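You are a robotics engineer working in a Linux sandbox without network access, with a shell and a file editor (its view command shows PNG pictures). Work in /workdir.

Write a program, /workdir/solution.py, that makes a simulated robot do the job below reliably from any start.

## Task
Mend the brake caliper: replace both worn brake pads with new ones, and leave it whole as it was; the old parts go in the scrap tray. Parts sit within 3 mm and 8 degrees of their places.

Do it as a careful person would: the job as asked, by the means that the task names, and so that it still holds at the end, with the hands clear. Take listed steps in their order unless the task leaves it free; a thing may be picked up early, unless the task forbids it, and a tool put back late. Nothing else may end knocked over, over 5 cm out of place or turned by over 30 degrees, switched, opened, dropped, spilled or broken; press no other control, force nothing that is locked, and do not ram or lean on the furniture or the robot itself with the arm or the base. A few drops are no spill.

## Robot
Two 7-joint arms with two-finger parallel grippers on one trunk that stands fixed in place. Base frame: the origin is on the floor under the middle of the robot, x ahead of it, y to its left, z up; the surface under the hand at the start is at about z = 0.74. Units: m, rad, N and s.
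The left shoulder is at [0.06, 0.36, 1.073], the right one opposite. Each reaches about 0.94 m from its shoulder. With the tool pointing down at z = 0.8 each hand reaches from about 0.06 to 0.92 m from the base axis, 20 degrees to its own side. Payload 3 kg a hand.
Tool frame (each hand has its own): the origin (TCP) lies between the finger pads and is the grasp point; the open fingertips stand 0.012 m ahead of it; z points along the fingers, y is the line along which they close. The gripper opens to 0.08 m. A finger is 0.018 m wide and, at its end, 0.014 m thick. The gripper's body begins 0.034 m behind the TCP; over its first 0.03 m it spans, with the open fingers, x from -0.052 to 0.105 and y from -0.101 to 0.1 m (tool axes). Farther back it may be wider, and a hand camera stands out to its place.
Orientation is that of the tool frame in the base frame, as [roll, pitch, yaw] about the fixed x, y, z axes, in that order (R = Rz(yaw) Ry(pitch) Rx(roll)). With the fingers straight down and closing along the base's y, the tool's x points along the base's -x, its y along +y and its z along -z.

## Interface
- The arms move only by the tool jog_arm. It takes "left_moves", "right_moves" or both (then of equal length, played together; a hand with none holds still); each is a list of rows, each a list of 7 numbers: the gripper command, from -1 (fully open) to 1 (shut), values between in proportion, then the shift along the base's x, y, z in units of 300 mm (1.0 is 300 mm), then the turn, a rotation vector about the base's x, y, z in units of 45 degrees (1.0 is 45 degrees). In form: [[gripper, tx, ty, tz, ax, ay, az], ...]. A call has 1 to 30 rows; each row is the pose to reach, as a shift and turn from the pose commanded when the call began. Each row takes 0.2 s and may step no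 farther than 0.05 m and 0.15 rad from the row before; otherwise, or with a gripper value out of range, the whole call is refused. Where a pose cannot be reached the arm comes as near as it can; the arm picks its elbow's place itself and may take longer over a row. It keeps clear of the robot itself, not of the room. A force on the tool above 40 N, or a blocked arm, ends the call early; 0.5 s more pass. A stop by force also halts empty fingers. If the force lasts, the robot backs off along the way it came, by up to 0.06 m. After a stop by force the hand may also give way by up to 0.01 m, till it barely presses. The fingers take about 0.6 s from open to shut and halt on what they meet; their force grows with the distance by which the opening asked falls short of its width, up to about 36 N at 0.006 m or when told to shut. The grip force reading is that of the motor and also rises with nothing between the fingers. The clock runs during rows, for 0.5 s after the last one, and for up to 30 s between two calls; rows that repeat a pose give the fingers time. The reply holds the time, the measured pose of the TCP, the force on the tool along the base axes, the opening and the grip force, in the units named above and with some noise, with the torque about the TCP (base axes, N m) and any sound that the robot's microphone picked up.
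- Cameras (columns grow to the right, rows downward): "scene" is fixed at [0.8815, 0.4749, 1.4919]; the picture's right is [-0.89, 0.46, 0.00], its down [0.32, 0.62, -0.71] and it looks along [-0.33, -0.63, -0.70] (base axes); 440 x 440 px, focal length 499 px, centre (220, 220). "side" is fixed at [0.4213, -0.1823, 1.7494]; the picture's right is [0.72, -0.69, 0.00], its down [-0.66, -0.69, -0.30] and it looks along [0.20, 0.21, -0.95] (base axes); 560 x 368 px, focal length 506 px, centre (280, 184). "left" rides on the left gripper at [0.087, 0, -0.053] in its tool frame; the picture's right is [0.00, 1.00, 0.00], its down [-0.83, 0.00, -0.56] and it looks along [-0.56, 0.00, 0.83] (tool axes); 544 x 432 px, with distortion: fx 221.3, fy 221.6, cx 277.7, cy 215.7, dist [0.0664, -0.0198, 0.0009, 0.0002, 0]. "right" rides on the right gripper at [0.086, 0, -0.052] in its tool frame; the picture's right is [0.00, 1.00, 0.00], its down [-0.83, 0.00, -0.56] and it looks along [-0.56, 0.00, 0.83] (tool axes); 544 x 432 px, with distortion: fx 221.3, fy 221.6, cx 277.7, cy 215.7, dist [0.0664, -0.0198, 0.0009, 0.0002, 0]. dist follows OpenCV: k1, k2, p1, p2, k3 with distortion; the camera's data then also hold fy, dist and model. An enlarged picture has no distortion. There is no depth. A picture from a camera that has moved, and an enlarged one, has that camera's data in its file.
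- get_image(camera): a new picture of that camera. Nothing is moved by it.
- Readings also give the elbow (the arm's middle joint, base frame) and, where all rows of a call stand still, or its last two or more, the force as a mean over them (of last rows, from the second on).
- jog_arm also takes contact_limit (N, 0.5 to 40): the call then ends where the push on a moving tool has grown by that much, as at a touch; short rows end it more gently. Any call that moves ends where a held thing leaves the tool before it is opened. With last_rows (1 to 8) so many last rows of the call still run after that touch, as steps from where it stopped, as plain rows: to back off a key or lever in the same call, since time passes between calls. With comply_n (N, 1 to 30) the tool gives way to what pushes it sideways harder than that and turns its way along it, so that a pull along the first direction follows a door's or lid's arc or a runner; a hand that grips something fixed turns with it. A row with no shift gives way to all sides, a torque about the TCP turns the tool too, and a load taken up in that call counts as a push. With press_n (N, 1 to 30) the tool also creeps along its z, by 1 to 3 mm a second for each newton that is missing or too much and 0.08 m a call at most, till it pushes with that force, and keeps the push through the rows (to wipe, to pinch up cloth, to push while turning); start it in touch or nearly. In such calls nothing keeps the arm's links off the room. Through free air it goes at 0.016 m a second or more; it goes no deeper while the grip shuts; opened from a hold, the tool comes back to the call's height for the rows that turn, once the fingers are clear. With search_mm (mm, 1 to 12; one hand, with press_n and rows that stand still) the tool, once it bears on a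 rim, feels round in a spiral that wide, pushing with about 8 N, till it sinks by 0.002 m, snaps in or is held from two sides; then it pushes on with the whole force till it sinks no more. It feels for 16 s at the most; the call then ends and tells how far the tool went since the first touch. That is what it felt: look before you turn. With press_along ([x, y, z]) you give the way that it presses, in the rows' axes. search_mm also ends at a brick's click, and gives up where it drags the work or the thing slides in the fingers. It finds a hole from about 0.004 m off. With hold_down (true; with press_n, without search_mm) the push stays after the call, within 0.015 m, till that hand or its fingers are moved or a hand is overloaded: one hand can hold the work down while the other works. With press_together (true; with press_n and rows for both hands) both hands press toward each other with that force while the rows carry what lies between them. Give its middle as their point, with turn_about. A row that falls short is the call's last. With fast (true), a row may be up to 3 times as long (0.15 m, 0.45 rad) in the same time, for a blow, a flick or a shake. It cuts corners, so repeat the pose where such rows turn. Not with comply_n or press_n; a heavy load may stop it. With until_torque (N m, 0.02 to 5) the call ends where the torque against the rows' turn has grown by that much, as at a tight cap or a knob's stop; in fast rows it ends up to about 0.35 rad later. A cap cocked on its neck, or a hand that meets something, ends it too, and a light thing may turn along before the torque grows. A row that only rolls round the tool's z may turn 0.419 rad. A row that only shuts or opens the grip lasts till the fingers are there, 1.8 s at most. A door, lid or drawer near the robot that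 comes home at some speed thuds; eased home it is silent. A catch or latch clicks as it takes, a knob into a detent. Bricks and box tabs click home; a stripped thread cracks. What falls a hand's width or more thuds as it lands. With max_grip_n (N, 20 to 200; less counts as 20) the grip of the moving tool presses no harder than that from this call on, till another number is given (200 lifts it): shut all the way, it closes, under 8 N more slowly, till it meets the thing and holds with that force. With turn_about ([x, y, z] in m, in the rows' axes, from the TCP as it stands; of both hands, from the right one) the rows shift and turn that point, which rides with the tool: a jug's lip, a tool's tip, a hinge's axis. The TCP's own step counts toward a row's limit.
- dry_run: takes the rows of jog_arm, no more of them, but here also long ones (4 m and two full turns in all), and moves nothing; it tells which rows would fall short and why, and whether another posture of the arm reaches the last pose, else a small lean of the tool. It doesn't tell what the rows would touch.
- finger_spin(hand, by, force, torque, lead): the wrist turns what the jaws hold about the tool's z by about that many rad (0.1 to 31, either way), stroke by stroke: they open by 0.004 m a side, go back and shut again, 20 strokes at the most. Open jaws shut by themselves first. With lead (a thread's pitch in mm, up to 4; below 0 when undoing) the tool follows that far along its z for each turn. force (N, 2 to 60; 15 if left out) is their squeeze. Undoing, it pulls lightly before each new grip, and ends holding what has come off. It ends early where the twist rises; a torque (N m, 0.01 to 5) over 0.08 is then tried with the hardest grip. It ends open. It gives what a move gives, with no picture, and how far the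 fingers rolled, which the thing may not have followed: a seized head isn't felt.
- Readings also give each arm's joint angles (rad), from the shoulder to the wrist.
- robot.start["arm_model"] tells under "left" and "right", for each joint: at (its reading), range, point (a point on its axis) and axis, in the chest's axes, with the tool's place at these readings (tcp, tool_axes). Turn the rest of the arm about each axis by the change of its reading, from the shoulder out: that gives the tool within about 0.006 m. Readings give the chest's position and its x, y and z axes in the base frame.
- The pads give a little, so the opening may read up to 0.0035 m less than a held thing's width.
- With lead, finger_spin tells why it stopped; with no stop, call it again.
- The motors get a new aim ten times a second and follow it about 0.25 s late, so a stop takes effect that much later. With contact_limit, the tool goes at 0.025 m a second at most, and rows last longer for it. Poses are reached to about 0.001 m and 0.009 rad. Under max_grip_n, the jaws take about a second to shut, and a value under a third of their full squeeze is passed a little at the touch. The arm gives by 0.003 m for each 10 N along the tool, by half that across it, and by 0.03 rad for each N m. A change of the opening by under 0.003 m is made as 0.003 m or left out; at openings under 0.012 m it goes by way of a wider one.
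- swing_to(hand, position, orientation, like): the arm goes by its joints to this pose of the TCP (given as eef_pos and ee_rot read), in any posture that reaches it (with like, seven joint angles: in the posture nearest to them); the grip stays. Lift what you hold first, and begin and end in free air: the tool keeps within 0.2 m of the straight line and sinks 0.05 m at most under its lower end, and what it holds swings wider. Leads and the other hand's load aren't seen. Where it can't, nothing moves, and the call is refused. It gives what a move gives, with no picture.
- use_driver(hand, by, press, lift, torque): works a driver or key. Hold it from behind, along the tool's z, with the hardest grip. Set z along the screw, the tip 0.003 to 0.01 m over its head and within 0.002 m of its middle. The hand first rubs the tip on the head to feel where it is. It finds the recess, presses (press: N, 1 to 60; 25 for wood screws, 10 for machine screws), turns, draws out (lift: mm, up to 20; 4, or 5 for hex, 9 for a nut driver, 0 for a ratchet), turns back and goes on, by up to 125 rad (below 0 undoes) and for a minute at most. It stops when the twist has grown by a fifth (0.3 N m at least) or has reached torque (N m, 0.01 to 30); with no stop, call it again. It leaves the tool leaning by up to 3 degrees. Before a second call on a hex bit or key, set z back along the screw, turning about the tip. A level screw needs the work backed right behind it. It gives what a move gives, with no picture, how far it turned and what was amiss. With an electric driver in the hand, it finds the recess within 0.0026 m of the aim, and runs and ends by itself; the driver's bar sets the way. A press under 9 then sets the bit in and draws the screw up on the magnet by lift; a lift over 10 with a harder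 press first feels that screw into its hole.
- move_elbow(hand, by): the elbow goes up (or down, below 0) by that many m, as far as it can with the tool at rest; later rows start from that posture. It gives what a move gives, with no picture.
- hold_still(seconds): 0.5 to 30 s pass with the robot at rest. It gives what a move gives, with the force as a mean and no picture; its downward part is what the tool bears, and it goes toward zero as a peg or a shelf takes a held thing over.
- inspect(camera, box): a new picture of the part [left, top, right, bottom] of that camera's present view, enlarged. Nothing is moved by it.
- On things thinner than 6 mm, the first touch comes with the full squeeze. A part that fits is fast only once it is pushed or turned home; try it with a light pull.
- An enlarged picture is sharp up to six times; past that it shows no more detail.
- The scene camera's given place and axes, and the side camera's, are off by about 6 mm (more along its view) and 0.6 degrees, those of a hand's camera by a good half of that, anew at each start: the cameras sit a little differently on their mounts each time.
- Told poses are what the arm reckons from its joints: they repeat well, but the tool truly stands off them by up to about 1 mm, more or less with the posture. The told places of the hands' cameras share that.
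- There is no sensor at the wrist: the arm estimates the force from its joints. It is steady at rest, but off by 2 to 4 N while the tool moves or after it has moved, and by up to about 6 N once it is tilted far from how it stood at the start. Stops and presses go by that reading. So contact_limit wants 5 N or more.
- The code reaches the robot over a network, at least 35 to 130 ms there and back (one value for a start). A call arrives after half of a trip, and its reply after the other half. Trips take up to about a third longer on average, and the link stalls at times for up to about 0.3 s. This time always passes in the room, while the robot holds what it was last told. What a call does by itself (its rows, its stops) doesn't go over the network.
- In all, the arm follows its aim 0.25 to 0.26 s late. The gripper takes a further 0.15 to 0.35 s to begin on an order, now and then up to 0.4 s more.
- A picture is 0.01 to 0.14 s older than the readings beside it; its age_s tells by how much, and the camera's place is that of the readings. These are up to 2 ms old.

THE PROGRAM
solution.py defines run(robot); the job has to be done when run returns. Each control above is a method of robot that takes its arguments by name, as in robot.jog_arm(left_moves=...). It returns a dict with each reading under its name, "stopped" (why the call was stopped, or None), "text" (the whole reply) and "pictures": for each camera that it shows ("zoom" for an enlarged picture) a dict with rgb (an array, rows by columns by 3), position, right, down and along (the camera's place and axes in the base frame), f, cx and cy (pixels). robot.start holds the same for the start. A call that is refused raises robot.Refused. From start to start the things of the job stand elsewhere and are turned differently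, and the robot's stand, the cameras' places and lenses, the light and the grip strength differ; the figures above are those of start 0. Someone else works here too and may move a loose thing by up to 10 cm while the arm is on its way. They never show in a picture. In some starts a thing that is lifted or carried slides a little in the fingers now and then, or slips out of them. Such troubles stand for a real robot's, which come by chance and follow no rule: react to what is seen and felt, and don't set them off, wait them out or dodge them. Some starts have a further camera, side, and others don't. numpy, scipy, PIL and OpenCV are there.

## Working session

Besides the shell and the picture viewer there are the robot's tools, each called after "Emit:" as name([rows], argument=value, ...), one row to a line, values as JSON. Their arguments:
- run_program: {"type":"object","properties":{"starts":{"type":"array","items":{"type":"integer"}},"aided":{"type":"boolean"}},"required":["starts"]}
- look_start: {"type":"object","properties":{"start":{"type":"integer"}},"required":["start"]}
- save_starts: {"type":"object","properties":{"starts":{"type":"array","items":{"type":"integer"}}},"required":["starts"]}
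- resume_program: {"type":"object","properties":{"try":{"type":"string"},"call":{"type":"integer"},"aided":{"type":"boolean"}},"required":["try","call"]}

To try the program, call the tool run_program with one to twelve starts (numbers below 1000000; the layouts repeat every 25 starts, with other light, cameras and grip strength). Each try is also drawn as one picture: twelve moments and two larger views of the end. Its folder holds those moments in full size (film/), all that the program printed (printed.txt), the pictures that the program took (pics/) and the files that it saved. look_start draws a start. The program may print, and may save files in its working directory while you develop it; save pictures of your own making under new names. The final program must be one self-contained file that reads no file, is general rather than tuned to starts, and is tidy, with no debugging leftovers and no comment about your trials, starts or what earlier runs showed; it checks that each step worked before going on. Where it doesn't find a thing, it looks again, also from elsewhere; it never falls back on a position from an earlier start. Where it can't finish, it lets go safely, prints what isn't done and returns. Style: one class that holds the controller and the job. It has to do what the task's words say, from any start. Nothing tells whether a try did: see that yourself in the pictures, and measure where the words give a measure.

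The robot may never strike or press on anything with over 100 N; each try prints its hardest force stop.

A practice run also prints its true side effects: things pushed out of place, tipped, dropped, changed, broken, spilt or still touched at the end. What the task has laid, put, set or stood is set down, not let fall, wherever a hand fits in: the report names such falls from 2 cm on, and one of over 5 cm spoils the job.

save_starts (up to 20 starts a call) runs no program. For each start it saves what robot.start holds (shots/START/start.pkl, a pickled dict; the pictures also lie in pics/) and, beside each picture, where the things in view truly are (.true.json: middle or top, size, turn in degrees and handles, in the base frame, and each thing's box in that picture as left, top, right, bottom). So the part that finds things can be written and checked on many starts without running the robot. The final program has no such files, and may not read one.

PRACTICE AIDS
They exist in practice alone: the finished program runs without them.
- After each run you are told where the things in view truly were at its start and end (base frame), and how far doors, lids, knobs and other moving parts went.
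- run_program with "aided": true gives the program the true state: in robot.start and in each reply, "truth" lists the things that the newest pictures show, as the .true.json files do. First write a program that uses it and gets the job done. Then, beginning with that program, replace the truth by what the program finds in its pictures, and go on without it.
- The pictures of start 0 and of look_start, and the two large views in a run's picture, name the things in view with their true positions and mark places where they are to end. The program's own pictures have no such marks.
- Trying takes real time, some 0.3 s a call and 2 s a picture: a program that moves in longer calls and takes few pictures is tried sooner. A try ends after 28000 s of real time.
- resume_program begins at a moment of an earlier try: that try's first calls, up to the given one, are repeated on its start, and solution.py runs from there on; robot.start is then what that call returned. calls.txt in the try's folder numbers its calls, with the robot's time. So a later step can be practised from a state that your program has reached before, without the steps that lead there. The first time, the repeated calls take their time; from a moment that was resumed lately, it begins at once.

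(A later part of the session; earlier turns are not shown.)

```bash
cd /workdir && wc -l job.py solution.py dev/job_022.py && cat solution.py | head -30 && sed -n 1,420p job.py
```

```text
  1092 job.py
     3 solution.py
   904 dev/job_022.py
  1999 total
import sys; sys.path[:0]=['/workdir/dev']
import importlib, wrap, slip1; importlib.reload(wrap); importlib.reload(slip1)
def run(robot): wrap.run(robot, slip1.tweak)
"""Replace both worn pads of a brake caliper and put the old ones in the scrap tray.

Lengths are in mm and angles in degrees; a pose is a 4 x 4 matrix. Things are picked out by their
colour and then measured by fitting edge models to the pictures of the hand cameras. The caliper's
frame lies in the middle of its top face, with x along the pad pin, from head to tip.
"""
from contextlib import suppress
from types import SimpleNamespace

import cv2
import numpy as np
from numpy.linalg import inv, norm
from scipy.spatial import ConvexHull
from scipy.spatial.transform import Rotation


# ---------------------------------------------------------------------------------------- poses

def poses(rows):
    """Poses from rows of x, y, z and turns about the fixed x, y, z axes."""
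    rows = np.asarray(rows, float)
    result = np.tile(np.eye(4), (len(rows), 1, 1))
    result[:, :3, :3] = Rotation.from_euler('xyz', rows[:, 3:], degrees=True).as_matrix()
    result[:, :3, 3] = rows[:, :3]
    return result


def pose(x=0, y=0, z=0, rx=0, ry=0, rz=0):
    return poses([[x, y, z, rx, ry, rz]])[0]


def apply(frame, points):
    return np.asarray(points, float) @ frame[:3, :3].T + frame[:3, 3]


def heading(frame):
    """Turn of a frame about the vertical, read from its y axis."""
    return np.degrees(np.arctan2(-frame[0, 1], frame[1, 1]))


def roll(frame):
    """Turn of a frame about its own y axis, away from upright."""
    return np.degrees(np.arctan2(-frame[2, 0], frame[2, 2]))


def difference(target, start):
    """Shift and rotation vector, along the base axes, that take start to target."""
    turn = Rotation.from_matrix(target[:3, :3] @ start[:3, :3].T).as_rotvec(degrees=True)
    return target[:3, 3] - start[:3, 3], turn


def displaced(start, shift, turn):
    result = np.eye(4)
    result[:3, :3] = Rotation.from_rotvec(turn, degrees=True).as_matrix() @ start[:3, :3]
    result[:3, 3] = start[:3, 3] + shift
    return result


def camera_pose(picture):
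    axes = np.stack([picture['right'], picture['down'], picture['along']], 1)
    return displaced(np.eye(4), np.asarray(picture['position']) * 1000,
                     Rotation.from_matrix(axes).as_rotvec(degrees=True))


# --------------------------------------------------------------------------------------- shapes

def prism(outline, axis, low, high):
    return np.concatenate([np.insert(np.asarray(outline, float), axis, end, 1) for end in (low, high)])


def box(xs, ys, zs):
    return np.array([(x, y, z) for x in xs for y in ys for z in zs], float)


def polygon(radius, sides, centre=(0, 0), phase=0):
    angles = np.radians(phase) + 2 * np.pi * np.arange(sides) / sides
    return np.stack([np.cos(angles), np.sin(angles)], 1) * radius + centre


def mirrored(half):
    return np.concatenate([half, np.multiply(half, (-1, 1))])


def rounded(half_x, half_y, radius, steps=3):
    """Rectangle with each corner cut in so many steps."""
    corner = polygon(radius, 4 * steps, (half_x - radius, half_y - radius))[:steps + 1]
    return mirrored(np.concatenate([corner, corner * (1, -1)]))


def slab(half_x, half_y, radius, bottom, top, edge):
    """Rounded block whose top edge is rounded too."""
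    levels = [(0, bottom), (0, top - edge), (0.3 * edge, top - 0.3 * edge), (edge, top)]
    return np.concatenate([np.insert(rounded(half_x - inset, half_y - inset, radius - inset), 2, z, 1)
                           for inset, z in levels])


def shape(sharp=(), smooth=(), bulk=(), lines=()):
    """Edge model of convex solids, each given by its corners.

    Sharp solids show their outline and their creases, smooth ones their outline alone, and bulk
    only hides what lies behind it. Lines are edges that show from everywhere.
    """
    hulls = [ConvexHull(corners) for corners in (*sharp, *smooth, *bulk)]
    planes = [np.unique(hull.equations.round(5), axis=0) for hull in hulls]
    edges = [(*np.asarray(ends, float), np.zeros(3), np.zeros(3), False) for ends in lines]
    for number, hull in enumerate(hulls[:len(sharp) + len(smooth)]):
        for face, corner in np.argwhere(hull.neighbors > np.arange(len(hull.neighbors))[:, None]):
            one, other = hull.equations[[face, hull.neighbors[face, corner]], :3]
            if one @ other < 0.9995:
                ends = hull.points[np.delete(hull.simplices[face], corner)]
                edges.append((*ends, one, other, number < len(sharp) and one @ other < 0.8))
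    samples = []
    for start, end, one, other, crease in edges:
        length = norm(end - start)
        count = int(3 * np.sqrt(length))
        samples += [(*start + (end - start) * (k + 0.5) / count, *(end - start) / length,
                     *one, *other, crease) for k in range(count)]
    table = np.reshape(samples, (-1, 13))
    touching = sum((table[:, :3] @ faces[:, :3].T + faces[:, 3]).max(1) < 0.02 for faces in planes)
    table = table[np.broadcast_to(touching, len(table)) < 2]
    return SimpleNamespace(points=table[:, :3], directions=table[:, 3:6], planes=planes,
                           normals=table[:, 6:12].reshape(-1, 2, 3), creases=table[:, 12] > 0)


def pad_shape(face, *bulk):
    """Origin in the backing plate, level with the caliper's top when seated; the lining faces +x."""
    plate = prism(mirrored([(21.95, -2), (21.95, -35.2), (19.5, -37.7)]), 0, -1.77, 1.77)
    tab = prism(mirrored([(6, 19), (9.95, 15), (9.95, -2.2)]), 0, -1.77, 1.77)
    hole = prism(polygon(4.37, 12, (0, 9.2)), 0, -1.83, 1.83)
    lining = prism([(1.8, -33), (face, -34), (face, -7.7), (1.8, -6.7)], 1, -17.6, 17.6)
    return shape(sharp=[plate, tab, hole, lining], bulk=bulk)


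def finger_edges(width):
    edges = [[(8.96, 9.31, -4), (8.96, 9.31, 7)], [(8.96, 14.25, -4), (8.96, 14.16, 7)],
             [(7, 8.17, -5.43), (-7, 8.17, -5.43)], [(6.71, 1.5, 11.49), (6.71, 12, 11.49)],
             [(-8.54, 1.5, -5.43), (-8.54, 7, -5.43)]]
    return shape(lines=[np.add(edge, (0, width / 2, 0)) * (1, side, 1) for edge in edges for side in SIDES])


def gripper_bulk(width):
    tip = box((-9, 9), (0, 15), (-6, 12.2))
    root = prism([(7.5, -5), (17, -5), (28, -22), (28, -36), (16, -36)], 0, -10, 10)
    fingers = [(solid + (0, width / 2, 0)) * (1, side, 1) for solid in (tip, root) for side in SIDES]
    return shape(bulk=[*fingers, box((-30, 19), (-105, 105), (-90, -33))])


SIDES = (-1, 1)
CALIPER = shape(
    sharp=[*(prism(polygon(4.17, 6, (48 * i, 72.9 * j), 30), 2, -62.55, -58.5) for i in SIDES for j in SIDES),
           *(prism(polygon(5.8, 6, (32 * i, -9.95)), 0, -47.4, -44) for i in SIDES),
           *(prism(mirrored([(5.07, -0.1), (6.6, -4.7), (6.6, -13)]), 1, 20.4 * i, 22.65 * i) for i in SIDES),
           *(prism(mirrored([(3.5, 16.2), (6.53, 13.2), (6.53, 0.05)]), 0, 17 * i, 24 * i) for i in SIDES),
           prism(polygon(4.3, 12, (0, 9)), 0, -24.1, -24.05)],
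    smooth=[slab(59.9, 84.75, 10, -68.4, -62.6, 0.25)],
    bulk=[*(prism(mirrored([(46, 12.2 * i), (46, 35 * i), (37.5, 43.5 * i)])[:, ::-1], 2, -30, -0.1) for i in SIDES),
          *(box((-12.2, 12.2), (22.7 * i, 45.6 * i), (-30, -0.2)) for i in SIDES),
          prism(rounded(43.6, 46.1, 8.4, 1), 2, -50, -22), box((-8, 14), (-64, 64), (-62.5, -24)),
          box((24, 38), (-45, -32), (-1, 18)), box((-47, 47), (-17, 17), (-42, -8)),
          box((-43, 43), (-37, 37), (-54, -22))])
COVER = shape(smooth=[prism(rounded(41.9, 30.96, 4, 1), 2, 0, 21), slab(41.65, 30.83, 3.75, 21.05, 24.2, 0.85),
                      slab(21.3, 6.2, 1.5, 24.2, 35.3, 0.7)])
PIN = shape(sharp=[prism(polygon(5.95, 12), 0, -12.4, 0)],
            smooth=[np.concatenate([prism(polygon(2.52, 12), 0, -0.1, 46.6), prism(polygon(0.96, 12), 0, 49, 50)])])
SPRING = shape(
    sharp=[prism(np.multiply([(12.1, 1.9), (14, 9.9), (17, 13), (23.1, 13), (26.1, 9.9), (26.1, 1.9)], (i, 1)),
                 0, -6.55, 6.55) for i in SIDES],
    smooth=[box((-6.55, 6.55), (-26, 26), (0, 2))])
WORN_PAD, NEW_PAD = pad_shape(3.9), pad_shape(7.34)
RACKED_PAD = pad_shape(7.34, box((-8, 14), (-27, 27), (-46, -20)))
TRAY = shape(sharp=[prism(rounded(65, 85, 10), 2, 0, 28)])


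# --------------------------------------------------------------------------------------- vision

def project(view, points):
    """Pixels of points given in the camera's frame."""
    return points[..., :2] / np.maximum(points[..., 2:], 1) * view.focal + view.centre


def hidden(body, placed, points, eye, margin):
    """Which of the points the body hides from the eye."""
    points, eye = apply(inv(placed), points), apply(inv(placed), eye)
    result = np.zeros(len(points), bool)
    for faces in body.planes:
        slope = (eye - points) @ faces[:, :3].T + 1e-12
        cut = (margin - points @ faces[:, :3].T - faces[:, 3]) / slope
        result |= np.where(slope < 0, cut, 0).max(1).clip(0) < np.where(slope > 0, cut, 1).min(1).clip(None, 1)
    return result


def visible_edges(view, body, placed, others):
    """Points and directions, in the body's frame, of the edges that show in the view."""
    eye = view.eye[:3, 3]
    rays = apply(inv(placed), eye) - body.points
    rays /= norm(rays, axis=1, keepdims=True)
    facing = np.einsum('nkj,nj->nk', body.normals, rays)
    shown = (facing.prod(1) <= 0) | (body.creases & (facing.min(1) > 0.15))
    shown &= np.abs((body.directions * rays).sum(1)) < 0.995
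    pixels = project(view, apply(inv(view.eye) @ placed, body.points))
    shown &= ((pixels > 5) & (pixels < np.subtract(view.rgb.shape[1::-1], 6))).all(1)
    for other, where, margin in [(body, placed, -0.03), *((*other, 0.3) for other in others)]:
        shown[shown] = ~hidden(other, where, apply(placed, body.points[shown]), eye, margin)
    return body.points[shown], body.directions[shown]


def edge_pixels(view, points, directions, seen):
    """Pixels and unit tangents of edge samples whose frame has the pose `seen` in the camera."""
    pixels = project(view, apply(seen, points))
    tangents = project(view, apply(seen, points + 0.1 * directions)) - pixels
    return pixels, tangents / (norm(tangents, axis=1, keepdims=True) + 1e-9)


def edge_map(view, blur):
    """Edge strength and direction (as a doubled angle), spread over about `blur` pixels."""
    blur = max(round(blur), 0.5)
    if blur not in view.maps:
        gx, gy = cv2.Sobel(view.soft, -1, 1, 0) / 8, cv2.Sobel(view.soft, -1, 0, 1) / 8
        doubled = np.dstack([(gx * gx - gy * gy).sum(2), 2 * (gx * gy).sum(2)])
        doubled = cv2.GaussianBlur(doubled, (0, 0), 1.0)
        doubled /= norm(doubled, axis=2, keepdims=True) + 0.06
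        view.maps[blur] = np.pad(cv2.GaussianBlur(doubled, (0, 0), blur), ((1, 1), (1, 1), (0, 0)))
    return view.maps[blur]


def edge_scores(view, body, others, typical, trials, blur):
    """How well (up to 1) the body's edges lie on those of the picture, for poses near a typical one."""
    points, directions = visible_edges(view, body, typical, others)
    stride = len(points) // 200 + 1
    points, directions = points[::stride], directions[::stride]
    seen = inv(view.eye) @ typical
    _, tangents = edge_pixels(view, points, directions, seen)
    doubled = 2 * np.arctan2(tangents[:, 0], -tangents[:, 1])
    field = edge_map(view, blur * view.focal / max(seen[2, 3], 50))
    trials = (inv(view.eye) @ trials).astype(np.float32)
    placed = (trials[:, :3, :3] @ points.T.astype(np.float32) + trials[:, :3, 3:]).transpose(0, 2, 1)
    pixels = np.rint(project(view, placed) + 1).astype(int)
    found = field[pixels[..., 1].clip(0, len(field) - 1), pixels[..., 0].clip(0, field.shape[1] - 1)]
    return (found[..., 0] @ np.cos(doubled) + found[..., 1] @ np.sin(doubled)) / (len(points) + 10)


def nearest_edges(view, points, directions, seen, radius):
    """For each edge sample the picture's edge within about `radius` mm: pixel, normal per mm, weight."""
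    pixels, tangents = edge_pixels(view, points, directions, seen)
    normals = tangents[:, ::-1] * (-1, 1)
    scale = view.focal / np.median(apply(seen, points)[:, 2])
    reach = int(np.ceil(max(2, radius * scale))) + 1
    across, along = np.arange(-reach - 1, reach + 2), np.arange(-3, 4)
    grid = (pixels[:, None, None] + across[:, None, None] * normals[:, None, None]
            + along[:, None] * tangents[:, None, None])
    strips = cv2.remap(view.soft, grid.reshape(len(points), -1, 2).astype(np.float32), None,
                       cv2.INTER_LINEAR, borderMode=cv2.BORDER_REPLICATE)
    profile = strips.reshape(len(points), len(across), len(along), 3).mean(2)
    slope = norm(profile[:, 2:] - profile[:, :-2], axis=2) / 2
    before, here, after, across = slope[:, :-2], slope[:, 1:-1], slope[:, 2:], across[2:-2]
    merit = ((here >= after) & (here > before)) * np.sqrt(here) * np.exp(-0.5 * (across / (0.6 * reach)) ** 2)
    best = np.arange(len(points)), merit.argmax(1)
    fraction = 0.5 * (before - after)[best] / np.minimum((before - 2 * here + after)[best], -1e-6)
    weights = np.clip((here[best] - 0.08) / 0.4, 0, 1) * (merit[best] > 0)
    return pixels + (across[best[1]] + fraction.clip(-1, 1))[:, None] * normals, normals / scale, weights


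def refine(sights, place, start, sigma):
    """Robust least squares that lays model edges on picture edges.

    A sight is a view with edge points and directions; place(x) gives each sight's pose in its
    camera. The parameters x are expected within about sigma of zero.
    """
    x, prior = np.array(start, float), 1 / np.maximum(sigma, 1e-3) ** 2
    used = [k for k, (_, points, _) in enumerate(sights) if len(points)]
    for radius in (1.0, 0.7, 0.5, 0.4) if used else ():
        matches = [nearest_edges(*sights[k], place(x)[k], radius) for k in used]

        def misfit(values):
            seen = place(values)
            return np.concatenate([((project(sights[k][0], apply(seen[k], sights[k][1])) - pixels) * normals).sum(1)
                                   for k, (pixels, normals, _) in zip(used, matches)])

        errors, step = misfit(x), np.zeros(len(x))
        slopes = np.stack([(misfit(x + nudge) - errors) / 1e-3 for nudge in 1e-3 * np.eye(len(x))], 1)
        strengths = np.concatenate([weights for _, _, weights in matches]) / 0.4 ** 2
        for _ in range(6):
            weighted = slopes.T * strengths / (1 + ((errors + slopes @ step) / (0.4 * radius)) ** 2) ** 2
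            step = np.linalg.solve(weighted @ slopes + np.diag(prior), -weighted @ errors - prior * x)
        x += step
    return x


def fit(looks, guess, pivot, spread):
    """Pose that best explains the looks (view, body, things in the way), and its score.

    It is sought within +-spread of the guess: three shifts along and three turns about the axes
    of the pivot frame.
    """
    spread, local = np.array(spread, float), inv(pivot) @ guess
    size = norm(apply(local, looks[0][1].points), axis=1).mean()
    unit = np.repeat([1, np.degrees(1 / size)], 3)
    random = np.random.default_rng(0)

    def placed(rows):
        return pivot @ poses(rows) @ local

    def rate(rows, typical, blur):
        scores = np.mean([edge_scores(*look, placed([typical])[0], placed(rows), blur) for look in looks], 0)
        return scores * (1 - 0.02 * ((rows / np.maximum(spread, 1e-3)) ** 2).sum(1))

    volume = np.prod(np.maximum(spread / unit, 1))
    count = int(np.clip(min(6 * volume, 600 * volume ** 0.43), 300, 400000))
    trials = random.uniform(-1, 1, (count, 6)) * spread
    scores = np.concatenate([rate(batch, np.zeros(6), 1.2) for batch in np.array_split(trials, count // 20000 + 1)])
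    ranked, results = trials[np.argsort(-scores)[:5000]], []
    while len(ranked) and len(results) < 6 + count // 25000:
        best = ranked[0]
        ranked = ranked[norm((ranked - best) / unit, axis=1) > 3]
        for blur in (1.0, 0.6, 0.35, 0.2):
            trials = best + random.normal(size=(400, 6)) * np.minimum(1.2 * blur * unit, spread / 2)
            trials = np.vstack([best, trials.clip(-spread, spread)])
            scores = rate(trials, best, blur)
            best = trials[scores.argmax()]
        results.append((scores.max(), best))
    best = max(results, key=lambda result: result[0])[1]
    sights = [(view, *visible_edges(view, body, placed([best])[0], others)) for view, body, others in looks]
    best = refine(sights, lambda x: [inv(look[0].eye) @ placed([x])[0] for look in looks], best, spread / 2)
    return placed([best])[0], rate(best[None], best, 0)[0]


def make_view(picture, arm, width):
    """An enlarged picture with the arm's best knowledge of where its camera and fingers were."""
    told = camera_pose(picture)
    return SimpleNamespace(
        rgb=picture['rgb'], soft=cv2.GaussianBlur(np.sqrt(picture['rgb'].astype(np.float32) + 4), (0, 0), 0.7),
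        maps={}, focal=picture['f'], centre=np.array([picture['cx'], picture['cy']]) - 0.5,
        told=told, eye=told @ arm.camera_error, tool=told @ inv(arm.mount), width=width)


def tints(view):
    """Blueness, redness and brightness of each pixel, against the bench that fills most of the view."""
    logs = np.log(cv2.GaussianBlur(view.rgb, (0, 0), 0.8) + 4.0)
    logs -= np.median(logs[:len(logs) * 2 // 3].reshape(-1, 3), 0)
    return np.dstack([logs[..., 2] - logs[..., 0], logs[..., 0] - logs[..., 1], logs.mean(2)])


def patches(view, colour, level, areas):
    """Middles of the patches of a colour, taken as lying at a level, whose area is within limits."""
    mask = cv2.morphologyEx(cv2.inRange(tints(view), *colour), cv2.MORPH_OPEN, np.ones((2, 2), np.uint8))
    found = []
    for outline in cv2.findContours(mask, cv2.RETR_EXTERNAL, cv2.CHAIN_APPROX_SIMPLE)[0]:
        rays = np.insert((outline[:, 0] - view.centre) / view.focal, 2, 1, 1) @ view.eye[:3, :3].T
        if rays[:, 2].max() < -0.2:
            points = view.eye[:3, 3] + rays * (level - view.eye[2, 3]) / rays[:, 2:]
            middle, sides, _ = cv2.minAreaRect(points[:, :2].astype(np.float32))
            if areas[0] < np.prod(sides) < areas[1]:
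                found.append(np.array([*middle, level]))
    return found


def share(view, colour, spot, radius):
    """Share of a level disc that has a colour; what lies outside the view does not count as such."""
    disc = np.concatenate([prism(polygon(radius * k / 8, 6 * k), 2, 0, 0) for k in range(1, 9)])
    pixels = project(view, apply(inv(view.eye) @ spot, disc)).astype(np.float32)
    return cv2.remap(cv2.inRange(tints(view), *colour), pixels[None], None, cv2.INTER_NEAREST).mean() / 255


def gripper_in(view):
    return gripper_bulk(view.width), view.tool


def calibrate(finger_views, caliper_views, guess, bodies):
    """True pose of a hand camera within its told pose, and the caliper's pose as that arm sees it."""
    first = finger_views[0]
    looks = [(view, finger_edges(view.width), []) for view in finger_views]
    apparent, finger_score = fit(looks, first.tool, first.tool, (9, 9, 12, 0, 0, 0))
    shift = (inv(first.told) @ first.tool @ inv(apparent) @ first.eye)[:3, 3]
    for view in finger_views + caliper_views:
        view.eye = view.told @ pose(*shift)
    sights = [(view, *visible_edges(view, body, view.tool, [])) for view, body, _ in looks]

    def blockers(view, body, where):
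        return [gripper_in(view), *((other, where @ seat) for other, seat in bodies if other is not body)]

    looks = [(view, CALIPER, blockers(view, CALIPER, guess)) for view in caliper_views]
    rough, caliper_score = fit(looks, guess, guess, (9, 9, 9, 0, 0, 3))
    seats = [(view, body, seat) for view in caliper_views for body, seat in bodies if body is CALIPER or body is COVER]
    sights += [(view, *visible_edges(view, body, rough @ seat, blockers(view, body, rough)))
               for view, body, seat in seats]

    def place(x):
        error, caliper = pose(*x[:6]), rough @ pose(*x[6:9], rz=x[9])
        return ([inv(view.told @ error) @ view.tool for view in finger_views]
                + [inv(view.told @ error) @ caliper @ seat for view, _, seat in seats])

    x = refine(sights, place, np.r_[shift, np.zeros(7)], np.array([4, 4, 4, 0.25, 0.25, 0.25, 3, 3, 3, 1]))
    return pose(*x[:6]), rough @ pose(*x[6:9], rz=x[9]), min(finger_score, caliper_score)


# --------------------------------------------------------------------------------------- things

DOWN = pose(ry=180)             # the tool with its fingers down, closing along y
UP = np.array([0.0, 0.0, 1.0])
BENCH_BELOW = 70                # the bench lies so far under the caliper's top
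FINGERTIPS = box((-8.75, 8.75), (-10, 10), (12,))
HAND = box(np.linspace(-52, 105, 9), np.linspace(-100, 100, 9), (-34, -64))
ASKEW = (15, 15, 12, 22, 28, 24)    # how far a part that has fallen is sought from its last place
ALL_ROUND, HALF_ROUND = range(0, 360, 30), range(-75, 90, 30)
ATTEMPTS = 8

# Limits of blueness, redness and brightness.
STEEL_BLUE = ((0.45, -3, -3), (1.35, -0.25, 3))
BRIGHT_BLUE = ((0.95, -3, -3), (4, -0.2, 3))
RED = ((-4, 0.42, -3), (0, 4, 3))
BLACK = ((-0.1, -0.4, -4), (0.9, 0.2, -0.4))
GREY = ((0.17, -0.35, -0.7), (0.7, 0.05, 2))
BROWN = ((-0.6, -0.3, -3), (0.7, 0.4, -0.3))
WOOD = ((-0.25, -0.15, -0.8), (0.2, 0.15, 0.8))


def thing(name, body, middle, radius, colour, areas, rests, turns, seen=0.38, **more):
    """Description and state of a thing.

    Rests are the ways it can lie on the bench, each a body as it shows there and its pose over
```

```bash
cd /workdir && sed -n 420,800p job.py
```

```text
    Rests are the ways it can lie on the bench, each a body as it shows there and its pose over
    the spot; turns are the headings to try; seen is the least edge score that counts as a find.
    """
    return SimpleNamespace(name=name, body=body, shown=body, middle=middle, radius=radius, colour=colour,
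                           areas=areas, rests=rests, turns=turns, seen=seen, pose=None, seated=False, **more)


def loose_part(*description, seat, grip, depth, width, opening, lift=35, strays=(np.eye(4),), **more):
    """A thing that has a seat on the caliper.

    It is taken with the TCP `depth` above its grip point, where it is `width` wide, and comes
    free after its lift. Strays are the ways it may have turned or shifted when it was lost.
    """
    return thing(*description, seat=seat, grip=grip, depth=depth, width=width, opening=opening, lift=lift,
                 strays=strays, in_hand=None, near=None, park=None, **more)


def pad(name, body, lining, colour, rests, side, **more):
    flat = [(body, pose(-12, 0, 1.77, ry=-90)), (body, pose(12, 0, lining, ry=90))]
    return loose_part(name, body, (0, 0, -12), 50, colour, (200, 5000), rests + flat, ALL_ROUND, side=side,
                      seat=pose(9.75 * side, rz=90 + 90 * side), grip=(0, 0, 15.5), depth=0, width=19.5,
                      opening=30, lift=60, **more)


def middle_of(item, where=None):
    return apply(item.pose if where is None else where, item.middle)


def raised(frame, height):
    return pose(z=height) @ frame


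def wrapped(angle, centre):
    return (angle - centre + 180) % 360 - 180 + centre


class CaliperRepair:
    """Drives the two arms through the repair. A step that fails raises RuntimeError."""

    def __init__(self, robot):
        self.robot, self.reply, self.troubles = robot, robot.start, (RuntimeError, robot.Refused)
        self.left, self.right = self.arms = self.make_arm('left', 1), self.make_arm('right', -1)
        self.active, self.bench = None, 740.0
        self.caliper = thing('caliper', CALIPER, (0, 0, -64), 130, STEEL_BLUE, (9000, 40000),
                             [(CALIPER, pose(z=BENCH_BELOW))], (-25, 0, 25))
        self.tray = thing('scrap tray', TRAY, (0, 0, 20), 130, RED, (9000, 45000), [(TRAY, pose())],
                          HALF_ROUND, seen=0.58)
        self.cover = loose_part('dust cover', COVER, (0, 0, 18), 70, BLACK, (2500, 14000), [(COVER, pose())],
                                HALF_ROUND, seat=pose(), grip=(0, 0, 12), depth=6, width=61.6, opening=80)
        self.pin = loose_part('pad pin', PIN, (18, 0, 0), 50, BLACK, (50, 1500), [(PIN, pose(0, 0, 5.5, ry=4))],
                              ALL_ROUND, seat=pose(-24.5, 0, 9), grip=(-10.5, 0, 0), depth=7.3, width=10.7,
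                              opening=14, strays=[pose(), pose(-20), pose(-40)])
        rolls = [pose(z=6.5, ry=angle) @ pose(z=-6.5) for angle in (0, 90, -90, 180)]
        self.spring = loose_part('pad spring', SPRING, (0, 0, 6.5), 50, GREY, (100, 2500),
                                 [(SPRING, rolled) for rolled in rolls], HALF_ROUND, seat=pose(), grip=(0, 0, 6.5),
                                 depth=10.5, width=52.6, opening=66, strays=rolls)
        self.worn = [pad(f'{name} worn pad', WORN_PAD, 3.9, BROWN, [], side, seen=0.33)
                     for name, side in (('near', -1), ('far', 1))]
        self.new = [pad(f'{name} new pad', NEW_PAD, 7.34, BRIGHT_BLUE, [(RACKED_PAD, pose(z=46))], side)
                    for name, side in (('far', 1), ('near', -1))]
        self.pads = self.worn + self.new
        self.parts = [self.cover, self.pin, self.spring, *self.pads]
        for part in self.parts:
            part.seated = part not in self.new

    def make_arm(self, name, side):
        picture = self.robot.start['pictures'][name]
        arm = SimpleNamespace(name=name, side=side, lens=picture, opening=80, held=None, held_width=0,
                              lean=0, camera_error=np.eye(4), caliper=None)
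        arm.aim = self.tool(arm)
        arm.mount = inv(arm.aim) @ camera_pose(picture)
        return arm

    # ----------------------------------------------------------------------------------- motion

    def tool(self, arm):
        return pose(*np.multiply(self.reply[f'{arm.name}_eef_pos'], 1000),
                    *np.degrees(self.reply[f'{arm.name}_ee_rot']))

    def width(self, arm):
        return self.reply[f'{arm.name}_grip_width'] * 1000

    def other(self, arm):
        return self.right if arm is self.left else self.left

    @staticmethod
    def rows(arm, targets):
        steps = (difference(target, arm.aim) for target in targets)
        return {f'{arm.name}_moves': [[1 - arm.opening / 40, *map(float, shift / 300), *map(float, turn / 45)]
                                      for shift, turn in steps]}

    @staticmethod
    def detour(arm, target, level):
        """The pose halfway, if one is needed to turn the wrist the way that it has room for."""
        start, end = (wrapped(heading(frame), -72 * arm.side) for frame in (arm.aim, target))
        halfway = pose(*(arm.aim[:2, 3] + target[:2, 3]) / 2, level, rz=(start + end) / 2) @ DOWN
        return [halfway] if abs(end - start) > 120 else []

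    def reaches(self, arm, *targets):
        path = [*self.detour(arm, targets[0], self.safe_level(arm)), *targets]
        return 'fall short' not in self.robot.dry_run(**self.rows(arm, path))['text']

    def move(self, arm, target, step=40, hold=0, **options):
        """Go straight, `step` mm a row. Tells whether a touch (contact_limit) ended the move."""
        shift, turn = difference(target, arm.aim)
        count = max(1, int(np.ceil(max(norm(shift) / step, norm(turn) / 7.5))))
        path = [displaced(arm.aim, shift * k / count, turn * k / count) for k in range(1, count + 1)]
        path += [target] * hold
        for first in range(0, len(path), 30):
            self.reply = self.robot.jog_arm(**self.rows(arm, path[first:first + 30]), **options)
            stopped, short = self.reply['stopped'], 'out of reach' in self.reply['text']
            arm.aim = self.tool(arm) if stopped or short else path[first:first + 30][-1]
            if stopped and 'left the tool' not in stopped and 'contact_limit' in options:
                return True
            if stopped and ('left the tool' not in stopped or arm.held):
                raise RuntimeError(stopped)
        return False

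    def shift(self, arm, vector, **options):
        return self.move(arm, pose(*vector) @ arm.aim, **options)

    def approach(self, arm, target, way):
        """Come up to the target along a way, taking out the error that friction leaves."""
        error = np.zeros((2, 3))
        for back in (8, 4, 0):
            wanted = pose(*-way * back) @ target
            self.move(arm, displaced(wanted, *error), step=20)
            error += 0.7 * np.array(difference(wanted, self.tool(arm)))
            if norm(error[0]) > 4:
                raise RuntimeError('the hand falls short of its aim')
        return displaced(target, *error)

    def open_to(self, arm, opening):
        arm.opening = opening
        self.move(arm, arm.aim, hold=3)

    @staticmethod
    def hang(arm, tool):
        """How far the fingertips and what they hold reach below the TCP."""
        points = FINGERTIPS if not arm.held else [*FINGERTIPS, *apply(arm.held.in_hand, arm.held.body.points)]
        return tool[2, 3] - apply(tool, points)[:, 2].min()

    def safe_level(self, arm):
        """Height of the TCP at which the fingers and what they hold clear the caliper."""
        hang = max(self.hang(arm, arm.aim), self.hang(arm, DOWN))
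        return self.bench + BENCH_BELOW + (36 if self.cover.seated else 20) + hang + 12

    def travel(self, arm, target, level=None):
        """Rise, cross over and come down."""
        shift, turn = difference(target, arm.aim)
        if norm(shift[:2]) > 20 or norm(turn) > 30:
            level = max(self.safe_level(arm) if level is None else level, target[2, 3])
            if arm.aim[2, 3] < level - 1:
                self.shift(arm, UP * (level - arm.aim[2, 3]), step=15)
            for waypoint in (*self.detour(arm, target, level), raised(target, level - target[2, 3])):
                self.move(arm, waypoint)
            if self.reply[f'{arm.name}_elbow'][1] * arm.side > 0.45:
                self.reply = self.robot.move_elbow(hand=arm.name, by=0.1)
                arm.aim = self.tool(arm)
        if norm(np.r_[difference(target, arm.aim)]) > 0.01:
            self.move(arm, target, step=20)

    def with_room(self, arm, pivot, offset, floor):
        """Tool pose at an offset from a pivot, with the fingers and their load above the floor.

        It is slanted about the pivot's y axis as little as keeps the hand within reach, and clear
        of the bench and the caliper.
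        """
        for slant in sorted(range(-176, 184, 8), key=abs):
            target = pivot @ pose(ry=slant) @ offset
            target = raised(target, max(0, floor + self.hang(arm, target) - target[2, 3]))
            x, y, z = apply(inv(arm.caliper) @ target, HAND).T
            blocked = (z < 3 - BENCH_BELOW) | ((abs(x) < 50) & (abs(y) < 68) & (z < 20))
            if target[2, 2] < -0.4 and not blocked.any() and self.reaches(arm, target):
                return target
        raise RuntimeError('there is no room for the hand')

    def stand_by(self, arm):
        across = self.caliper.pose[1, 3] + 380 * arm.side
        self.travel(arm, pose(450, across, self.bench + 300) @ DOWN)

    def use(self, arm):
        """Get an arm ready for work, with the other one out of the way."""
        self.stand_by(self.other(arm))
        self.active = arm
        if arm.caliper is None:
            self.prepare(arm)

    # ----------------------------------------------------------------------------------- seeing

    def look(self, arm, point=None, radius=0):
        """An enlarged picture of what lies within the radius of a point, or the whole view."""
        size = np.array(arm.lens['rgb'].shape[1::-1])
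        centre, half = size / 2, size * 0.49
        if point is not None:
            seen = apply(inv(self.tool(arm) @ arm.mount @ arm.camera_error), point)
            scale = arm.lens['f'] / max(seen[2], 30)
            half = size * np.clip(radius * scale / size[1], 0.085, 0.49)
            centre = np.clip(seen[:2] * scale + (arm.lens['cx'], arm.lens['cy']), half, size - half)
        reply = self.robot.inspect(camera=arm.name, box=[*map(float, centre - half), *map(float, centre + half)])
        return make_view(reply['pictures']['zoom'], arm, self.width(arm))

    def place_of(self, arm, item, caliper=None):
        """Where the arm expects a thing; None if that is not known."""
        if caliper is None:
            caliper = self.caliper.pose if arm.caliper is None else arm.caliper
        if item is self.caliper:
            return caliper
        for holder in self.arms:
            if item is holder.held:
                return self.tool(holder) @ item.in_hand
        return caliper @ item.seat if item.seated else item.pose

    def measure(self, arm, view, item, guess, spread, pivot=None, body=None):
        """Pose and score of a thing near the guess. Turns are about its middle unless a pivot is given."""
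        others = [(other.body, self.place_of(arm, other, guess if item is self.caliper else None))
                  for other in (self.caliper, *self.parts) if other is not item]
        others = [gripper_in(view), *(other for other in others if other[1] is not None)]
        if pivot is None:
            pivot = pose(*middle_of(item, guess), rz=heading(guess))
        return fit([(view, body or item.body, others)], guess, pivot, spread)

    def scan(self, arm, item, taken=()):
        """Look for a thing in the arm's whole view, away from the points that are taken."""
        levels = [self.bench + middle_of(item, rest)[2] for _, rest in item.rests]
        spots = patches(self.look(arm), item.colour, levels[0], item.areas)
        spots = [spot for spot in spots if all(norm((spot - point)[:2]) > 30 for point in taken)]
        spread = (item.radius / 4, item.radius / 4, 4, 0, 8 if item in self.pads else 0, 16)
        for spot in sorted(spots, key=lambda spot: norm(spot - arm.aim[:3, 3]))[:6]:
            view, results = self.look(arm, spot, item.radius * 1.3), []
            eye = view.eye[:3, 3]
            for (body, rest), level in zip(item.rests, levels):
                x, y, _ = eye + (spot - eye) * (level - eye[2]) / (spot[2] - eye[2])
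                results += [(*self.measure(arm, view, item, pose(x, y, self.bench, rz=turn) @ rest, spread,
                                           body=body), body) for turn in item.turns]
            found, score, body = max(results, key=lambda result: result[1])
            if score > item.seen + 0.05:
                item.pose, item.shown = found, body
                return True
        return False

    def seek(self, arm, item, around):
        """Look for a thing from several sides of a point."""
        taken = [middle_of(part) for part in self.parts if part is not item and part.pose is not None
                 and not part.seated and part is not arm.held]
        for dx, dy in ((-70, 0), (-110, 90), (-110, -90), (-200, 0), (0, 0)):
            eyrie = pose(max(around[0] + dx, 380), around[1] + dy, self.bench + 190) @ DOWN
            if self.reaches(arm, eyrie):
                self.travel(arm, eyrie)
                if self.scan(arm, item, taken):
                    return
        raise RuntimeError(f'the {item.name} is nowhere to be seen')

    def survey(self):
        """Find the caliper, moving the hands only if it does not show from where they are."""
        if not any(self.scan(arm, self.caliper) for arm in self.arms):
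            self.travel(self.left, pose(450, 330, self.bench + 310) @ DOWN)
            self.seek(self.right, self.caliper, (600, -50))
        self.bench = self.caliper.pose[2, 3] - BENCH_BELOW
        for part in self.parts:
            part.pose, part.near = self.place_of(self.left, part), apply(self.caliper.pose, (0, 230, 0))

    def prepare(self, arm):
        """Calibrate the arm's camera on its own fingers and on the caliper."""
        caliper = self.caliper.pose
        arm.lean = next((lean for lean in (0, 8, 16) if self.reaches(
            arm, *(caliper @ pose(25, 0, z, ry=-lean) @ DOWN for z in (90, 15)))), 24)
        bodies = [(CALIPER, pose()), *((part.body, part.seat) for part in self.parts if part.seated)]
        for back in (150, 190, 120):
            self.travel(arm, caliper @ pose(-back, 90 * arm.side, 100) @ DOWN)
            finger_views, caliper_views, mounts = [], [], []
            for opening in (18, 45, 72):
                self.open_to(arm, opening)
                finger_views.append(self.look(arm, arm.aim[:3, 3], 22 + 0.45 * opening))
                mounts.append(inv(self.tool(arm)) @ finger_views[-1].told)
            for offset in ((-40, 70 * arm.side, 80), (-40, -30 * arm.side, 80), (0, 0, 70)):
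                self.move(arm, caliper @ pose(*offset, ry=-arm.lean) @ DOWN, hold=1)
                caliper_views.append(self.look(arm, apply(caliper, (0, 0, -20)), 90))
                mounts.append(inv(self.tool(arm)) @ caliper_views[-1].told)
            mean = np.mean([difference(mount, arm.mount) for mount in mounts], 0)
            arm.mount = displaced(arm.mount, *mean)
            for view in finger_views + caliper_views:
                view.tool = view.told @ inv(arm.mount)
            camera_error, found, score = calibrate(finger_views, caliper_views, caliper, bodies)
            if score > self.caliper.seen:
                arm.camera_error, arm.caliper, self.caliper.pose = camera_error, found, found
                self.bench = found[2, 3] - BENCH_BELOW
                return
        raise RuntimeError(f'the {arm.name} camera could not be calibrated')

    def choose_parking(self, arm):
        """Pick bare spots of the bench, with room for the hand, for the parts that go back in."""
        self.travel(arm, arm.caliper @ pose(-150, 240 * arm.side, 120) @ DOWN)
        view = self.look(arm)
        spots = [arm.caliper @ pose(-185, y * arm.side, -BENCH_BELOW) for y in (280, 190, 370, 100, 10)]
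        spots.sort(key=lambda spot: share(view, WOOD, spot, 50) < 0.9)
        self.spring.park, self.pin.park, self.cover.park = spots[:3]

    def measure_grip(self, arm, view=None):
        """Find how the held part sits in the fingers now."""
        part = arm.held
        view = view or self.look(arm, middle_of(part, self.place_of(arm, part)), part.radius)
        guess = view.tool @ part.in_hand
        found, score = self.measure(arm, view, part, guess, (6, 1, 7, 2, 14, 2), view.tool)
        if score < part.seen + 0.15:
            wider = self.measure(arm, view, part, guess, (14, 1.5, 14, 4, 45, 5), view.tool)
            found, score = wider if wider[1] > score + 0.03 else (found, score)
        if score < part.seen:
            raise RuntimeError(f'the {part.name} does not show in the fingers')
        part.in_hand = inv(view.tool) @ found

    def locate(self, arm, part, spread):
        """Measure a part near its last place, allowing it to lie askew if it does not show well."""
        view = self.look(arm, middle_of(part), part.radius)
        guesses = [part.pose] if part.seated else [part.pose @ stray for stray in part.strays]

        def best_within(limits):
            return max((self.measure(arm, view, part, guess, limits, body=part.shown) for guess in guesses),
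                       key=lambda result: result[1])

        found, score = best_within(spread)
        if score < part.seen + (0 if part.seated else 0.15):
            wider = best_within(np.multiply(ASKEW, (1, 1, 1, part is not self.pin, 1, 1)))
            found, score = wider if wider[1] > max(score, part.seen) + 0.06 else (found, score)
        if score > part.seen:
            part.pose = found
        return score > part.seen

    def examine(self, arm, part):
        """Measure a part from just behind its grip."""
        self.travel(arm, self.grip_pose(arm, part) @ pose(z=-48))
        return self.locate(arm, part, (3, 3, 0.8, 2, 4, 4) if part.seated else (12, 12, 2, 2, 10, 20))

    def find(self, arm, part):
        """Measure a part, searching the bench if it is not at its last place."""
        arm.opening, part.pose = part.opening, self.place_of(arm, part)
        if part.pose is not None:
            if self.examine(arm, part):
                return
            part.near, part.seated = middle_of(part), False
        self.seek(arm, part, part.near)
        if not self.examine(arm, part):
            raise RuntimeError(f'the {part.name} could not be measured')

    def confirm(self, arm, part, expected, spread):
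        """Look at a part that has been let go, and note where it lies."""
        part.pose, part.shown = expected, part.body
        if not self.locate(arm, part, spread):
            raise RuntimeError(f'the {part.name} is not where it was put')

    def find_tray(self, arm):
        """Measure the tray from above, searching the bench if it is not at its last place."""
        tray = self.tray
        for _ in range(3):
            if tray.pose is not None:
                self.travel(arm, tray.pose @ pose(10, 0, self.safe_level(arm) - self.bench) @ DOWN)
                found, score = self.measure(arm, self.look(arm, middle_of(tray), tray.radius), tray, tray.pose,
                                            (15, 15, 1, 0, 0, 10))
                if score > tray.seen:
                    tray.pose = found
                    return
            self.seek(arm, tray, apply(arm.caliper, (0, -250, 0)) if tray.pose is None else middle_of(tray))
        raise RuntimeError('the scrap tray could not be measured')

    def in_tray(self, part):
        return (part in self.worn and self.tray.pose is not None
                and (abs(apply(inv(self.tray.pose), middle_of(part))) < (55, 75, 20)).all())

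    # --------------------------------------------------------------------------------- handling

    def lies_flat(self, part):
        return part in self.pads and abs(roll(part.pose)) > 60

    @staticmethod
    def slant(part):
        """By how much a held part is turned in the fingers, its far end toward the camera."""
        return roll(DOWN @ part.in_hand @ pose(rz=heading(part.seat)))

    def grip_pose(self, arm, part):
        """Tool pose on a part such that the tool faces forward when the part is in its seat.
```

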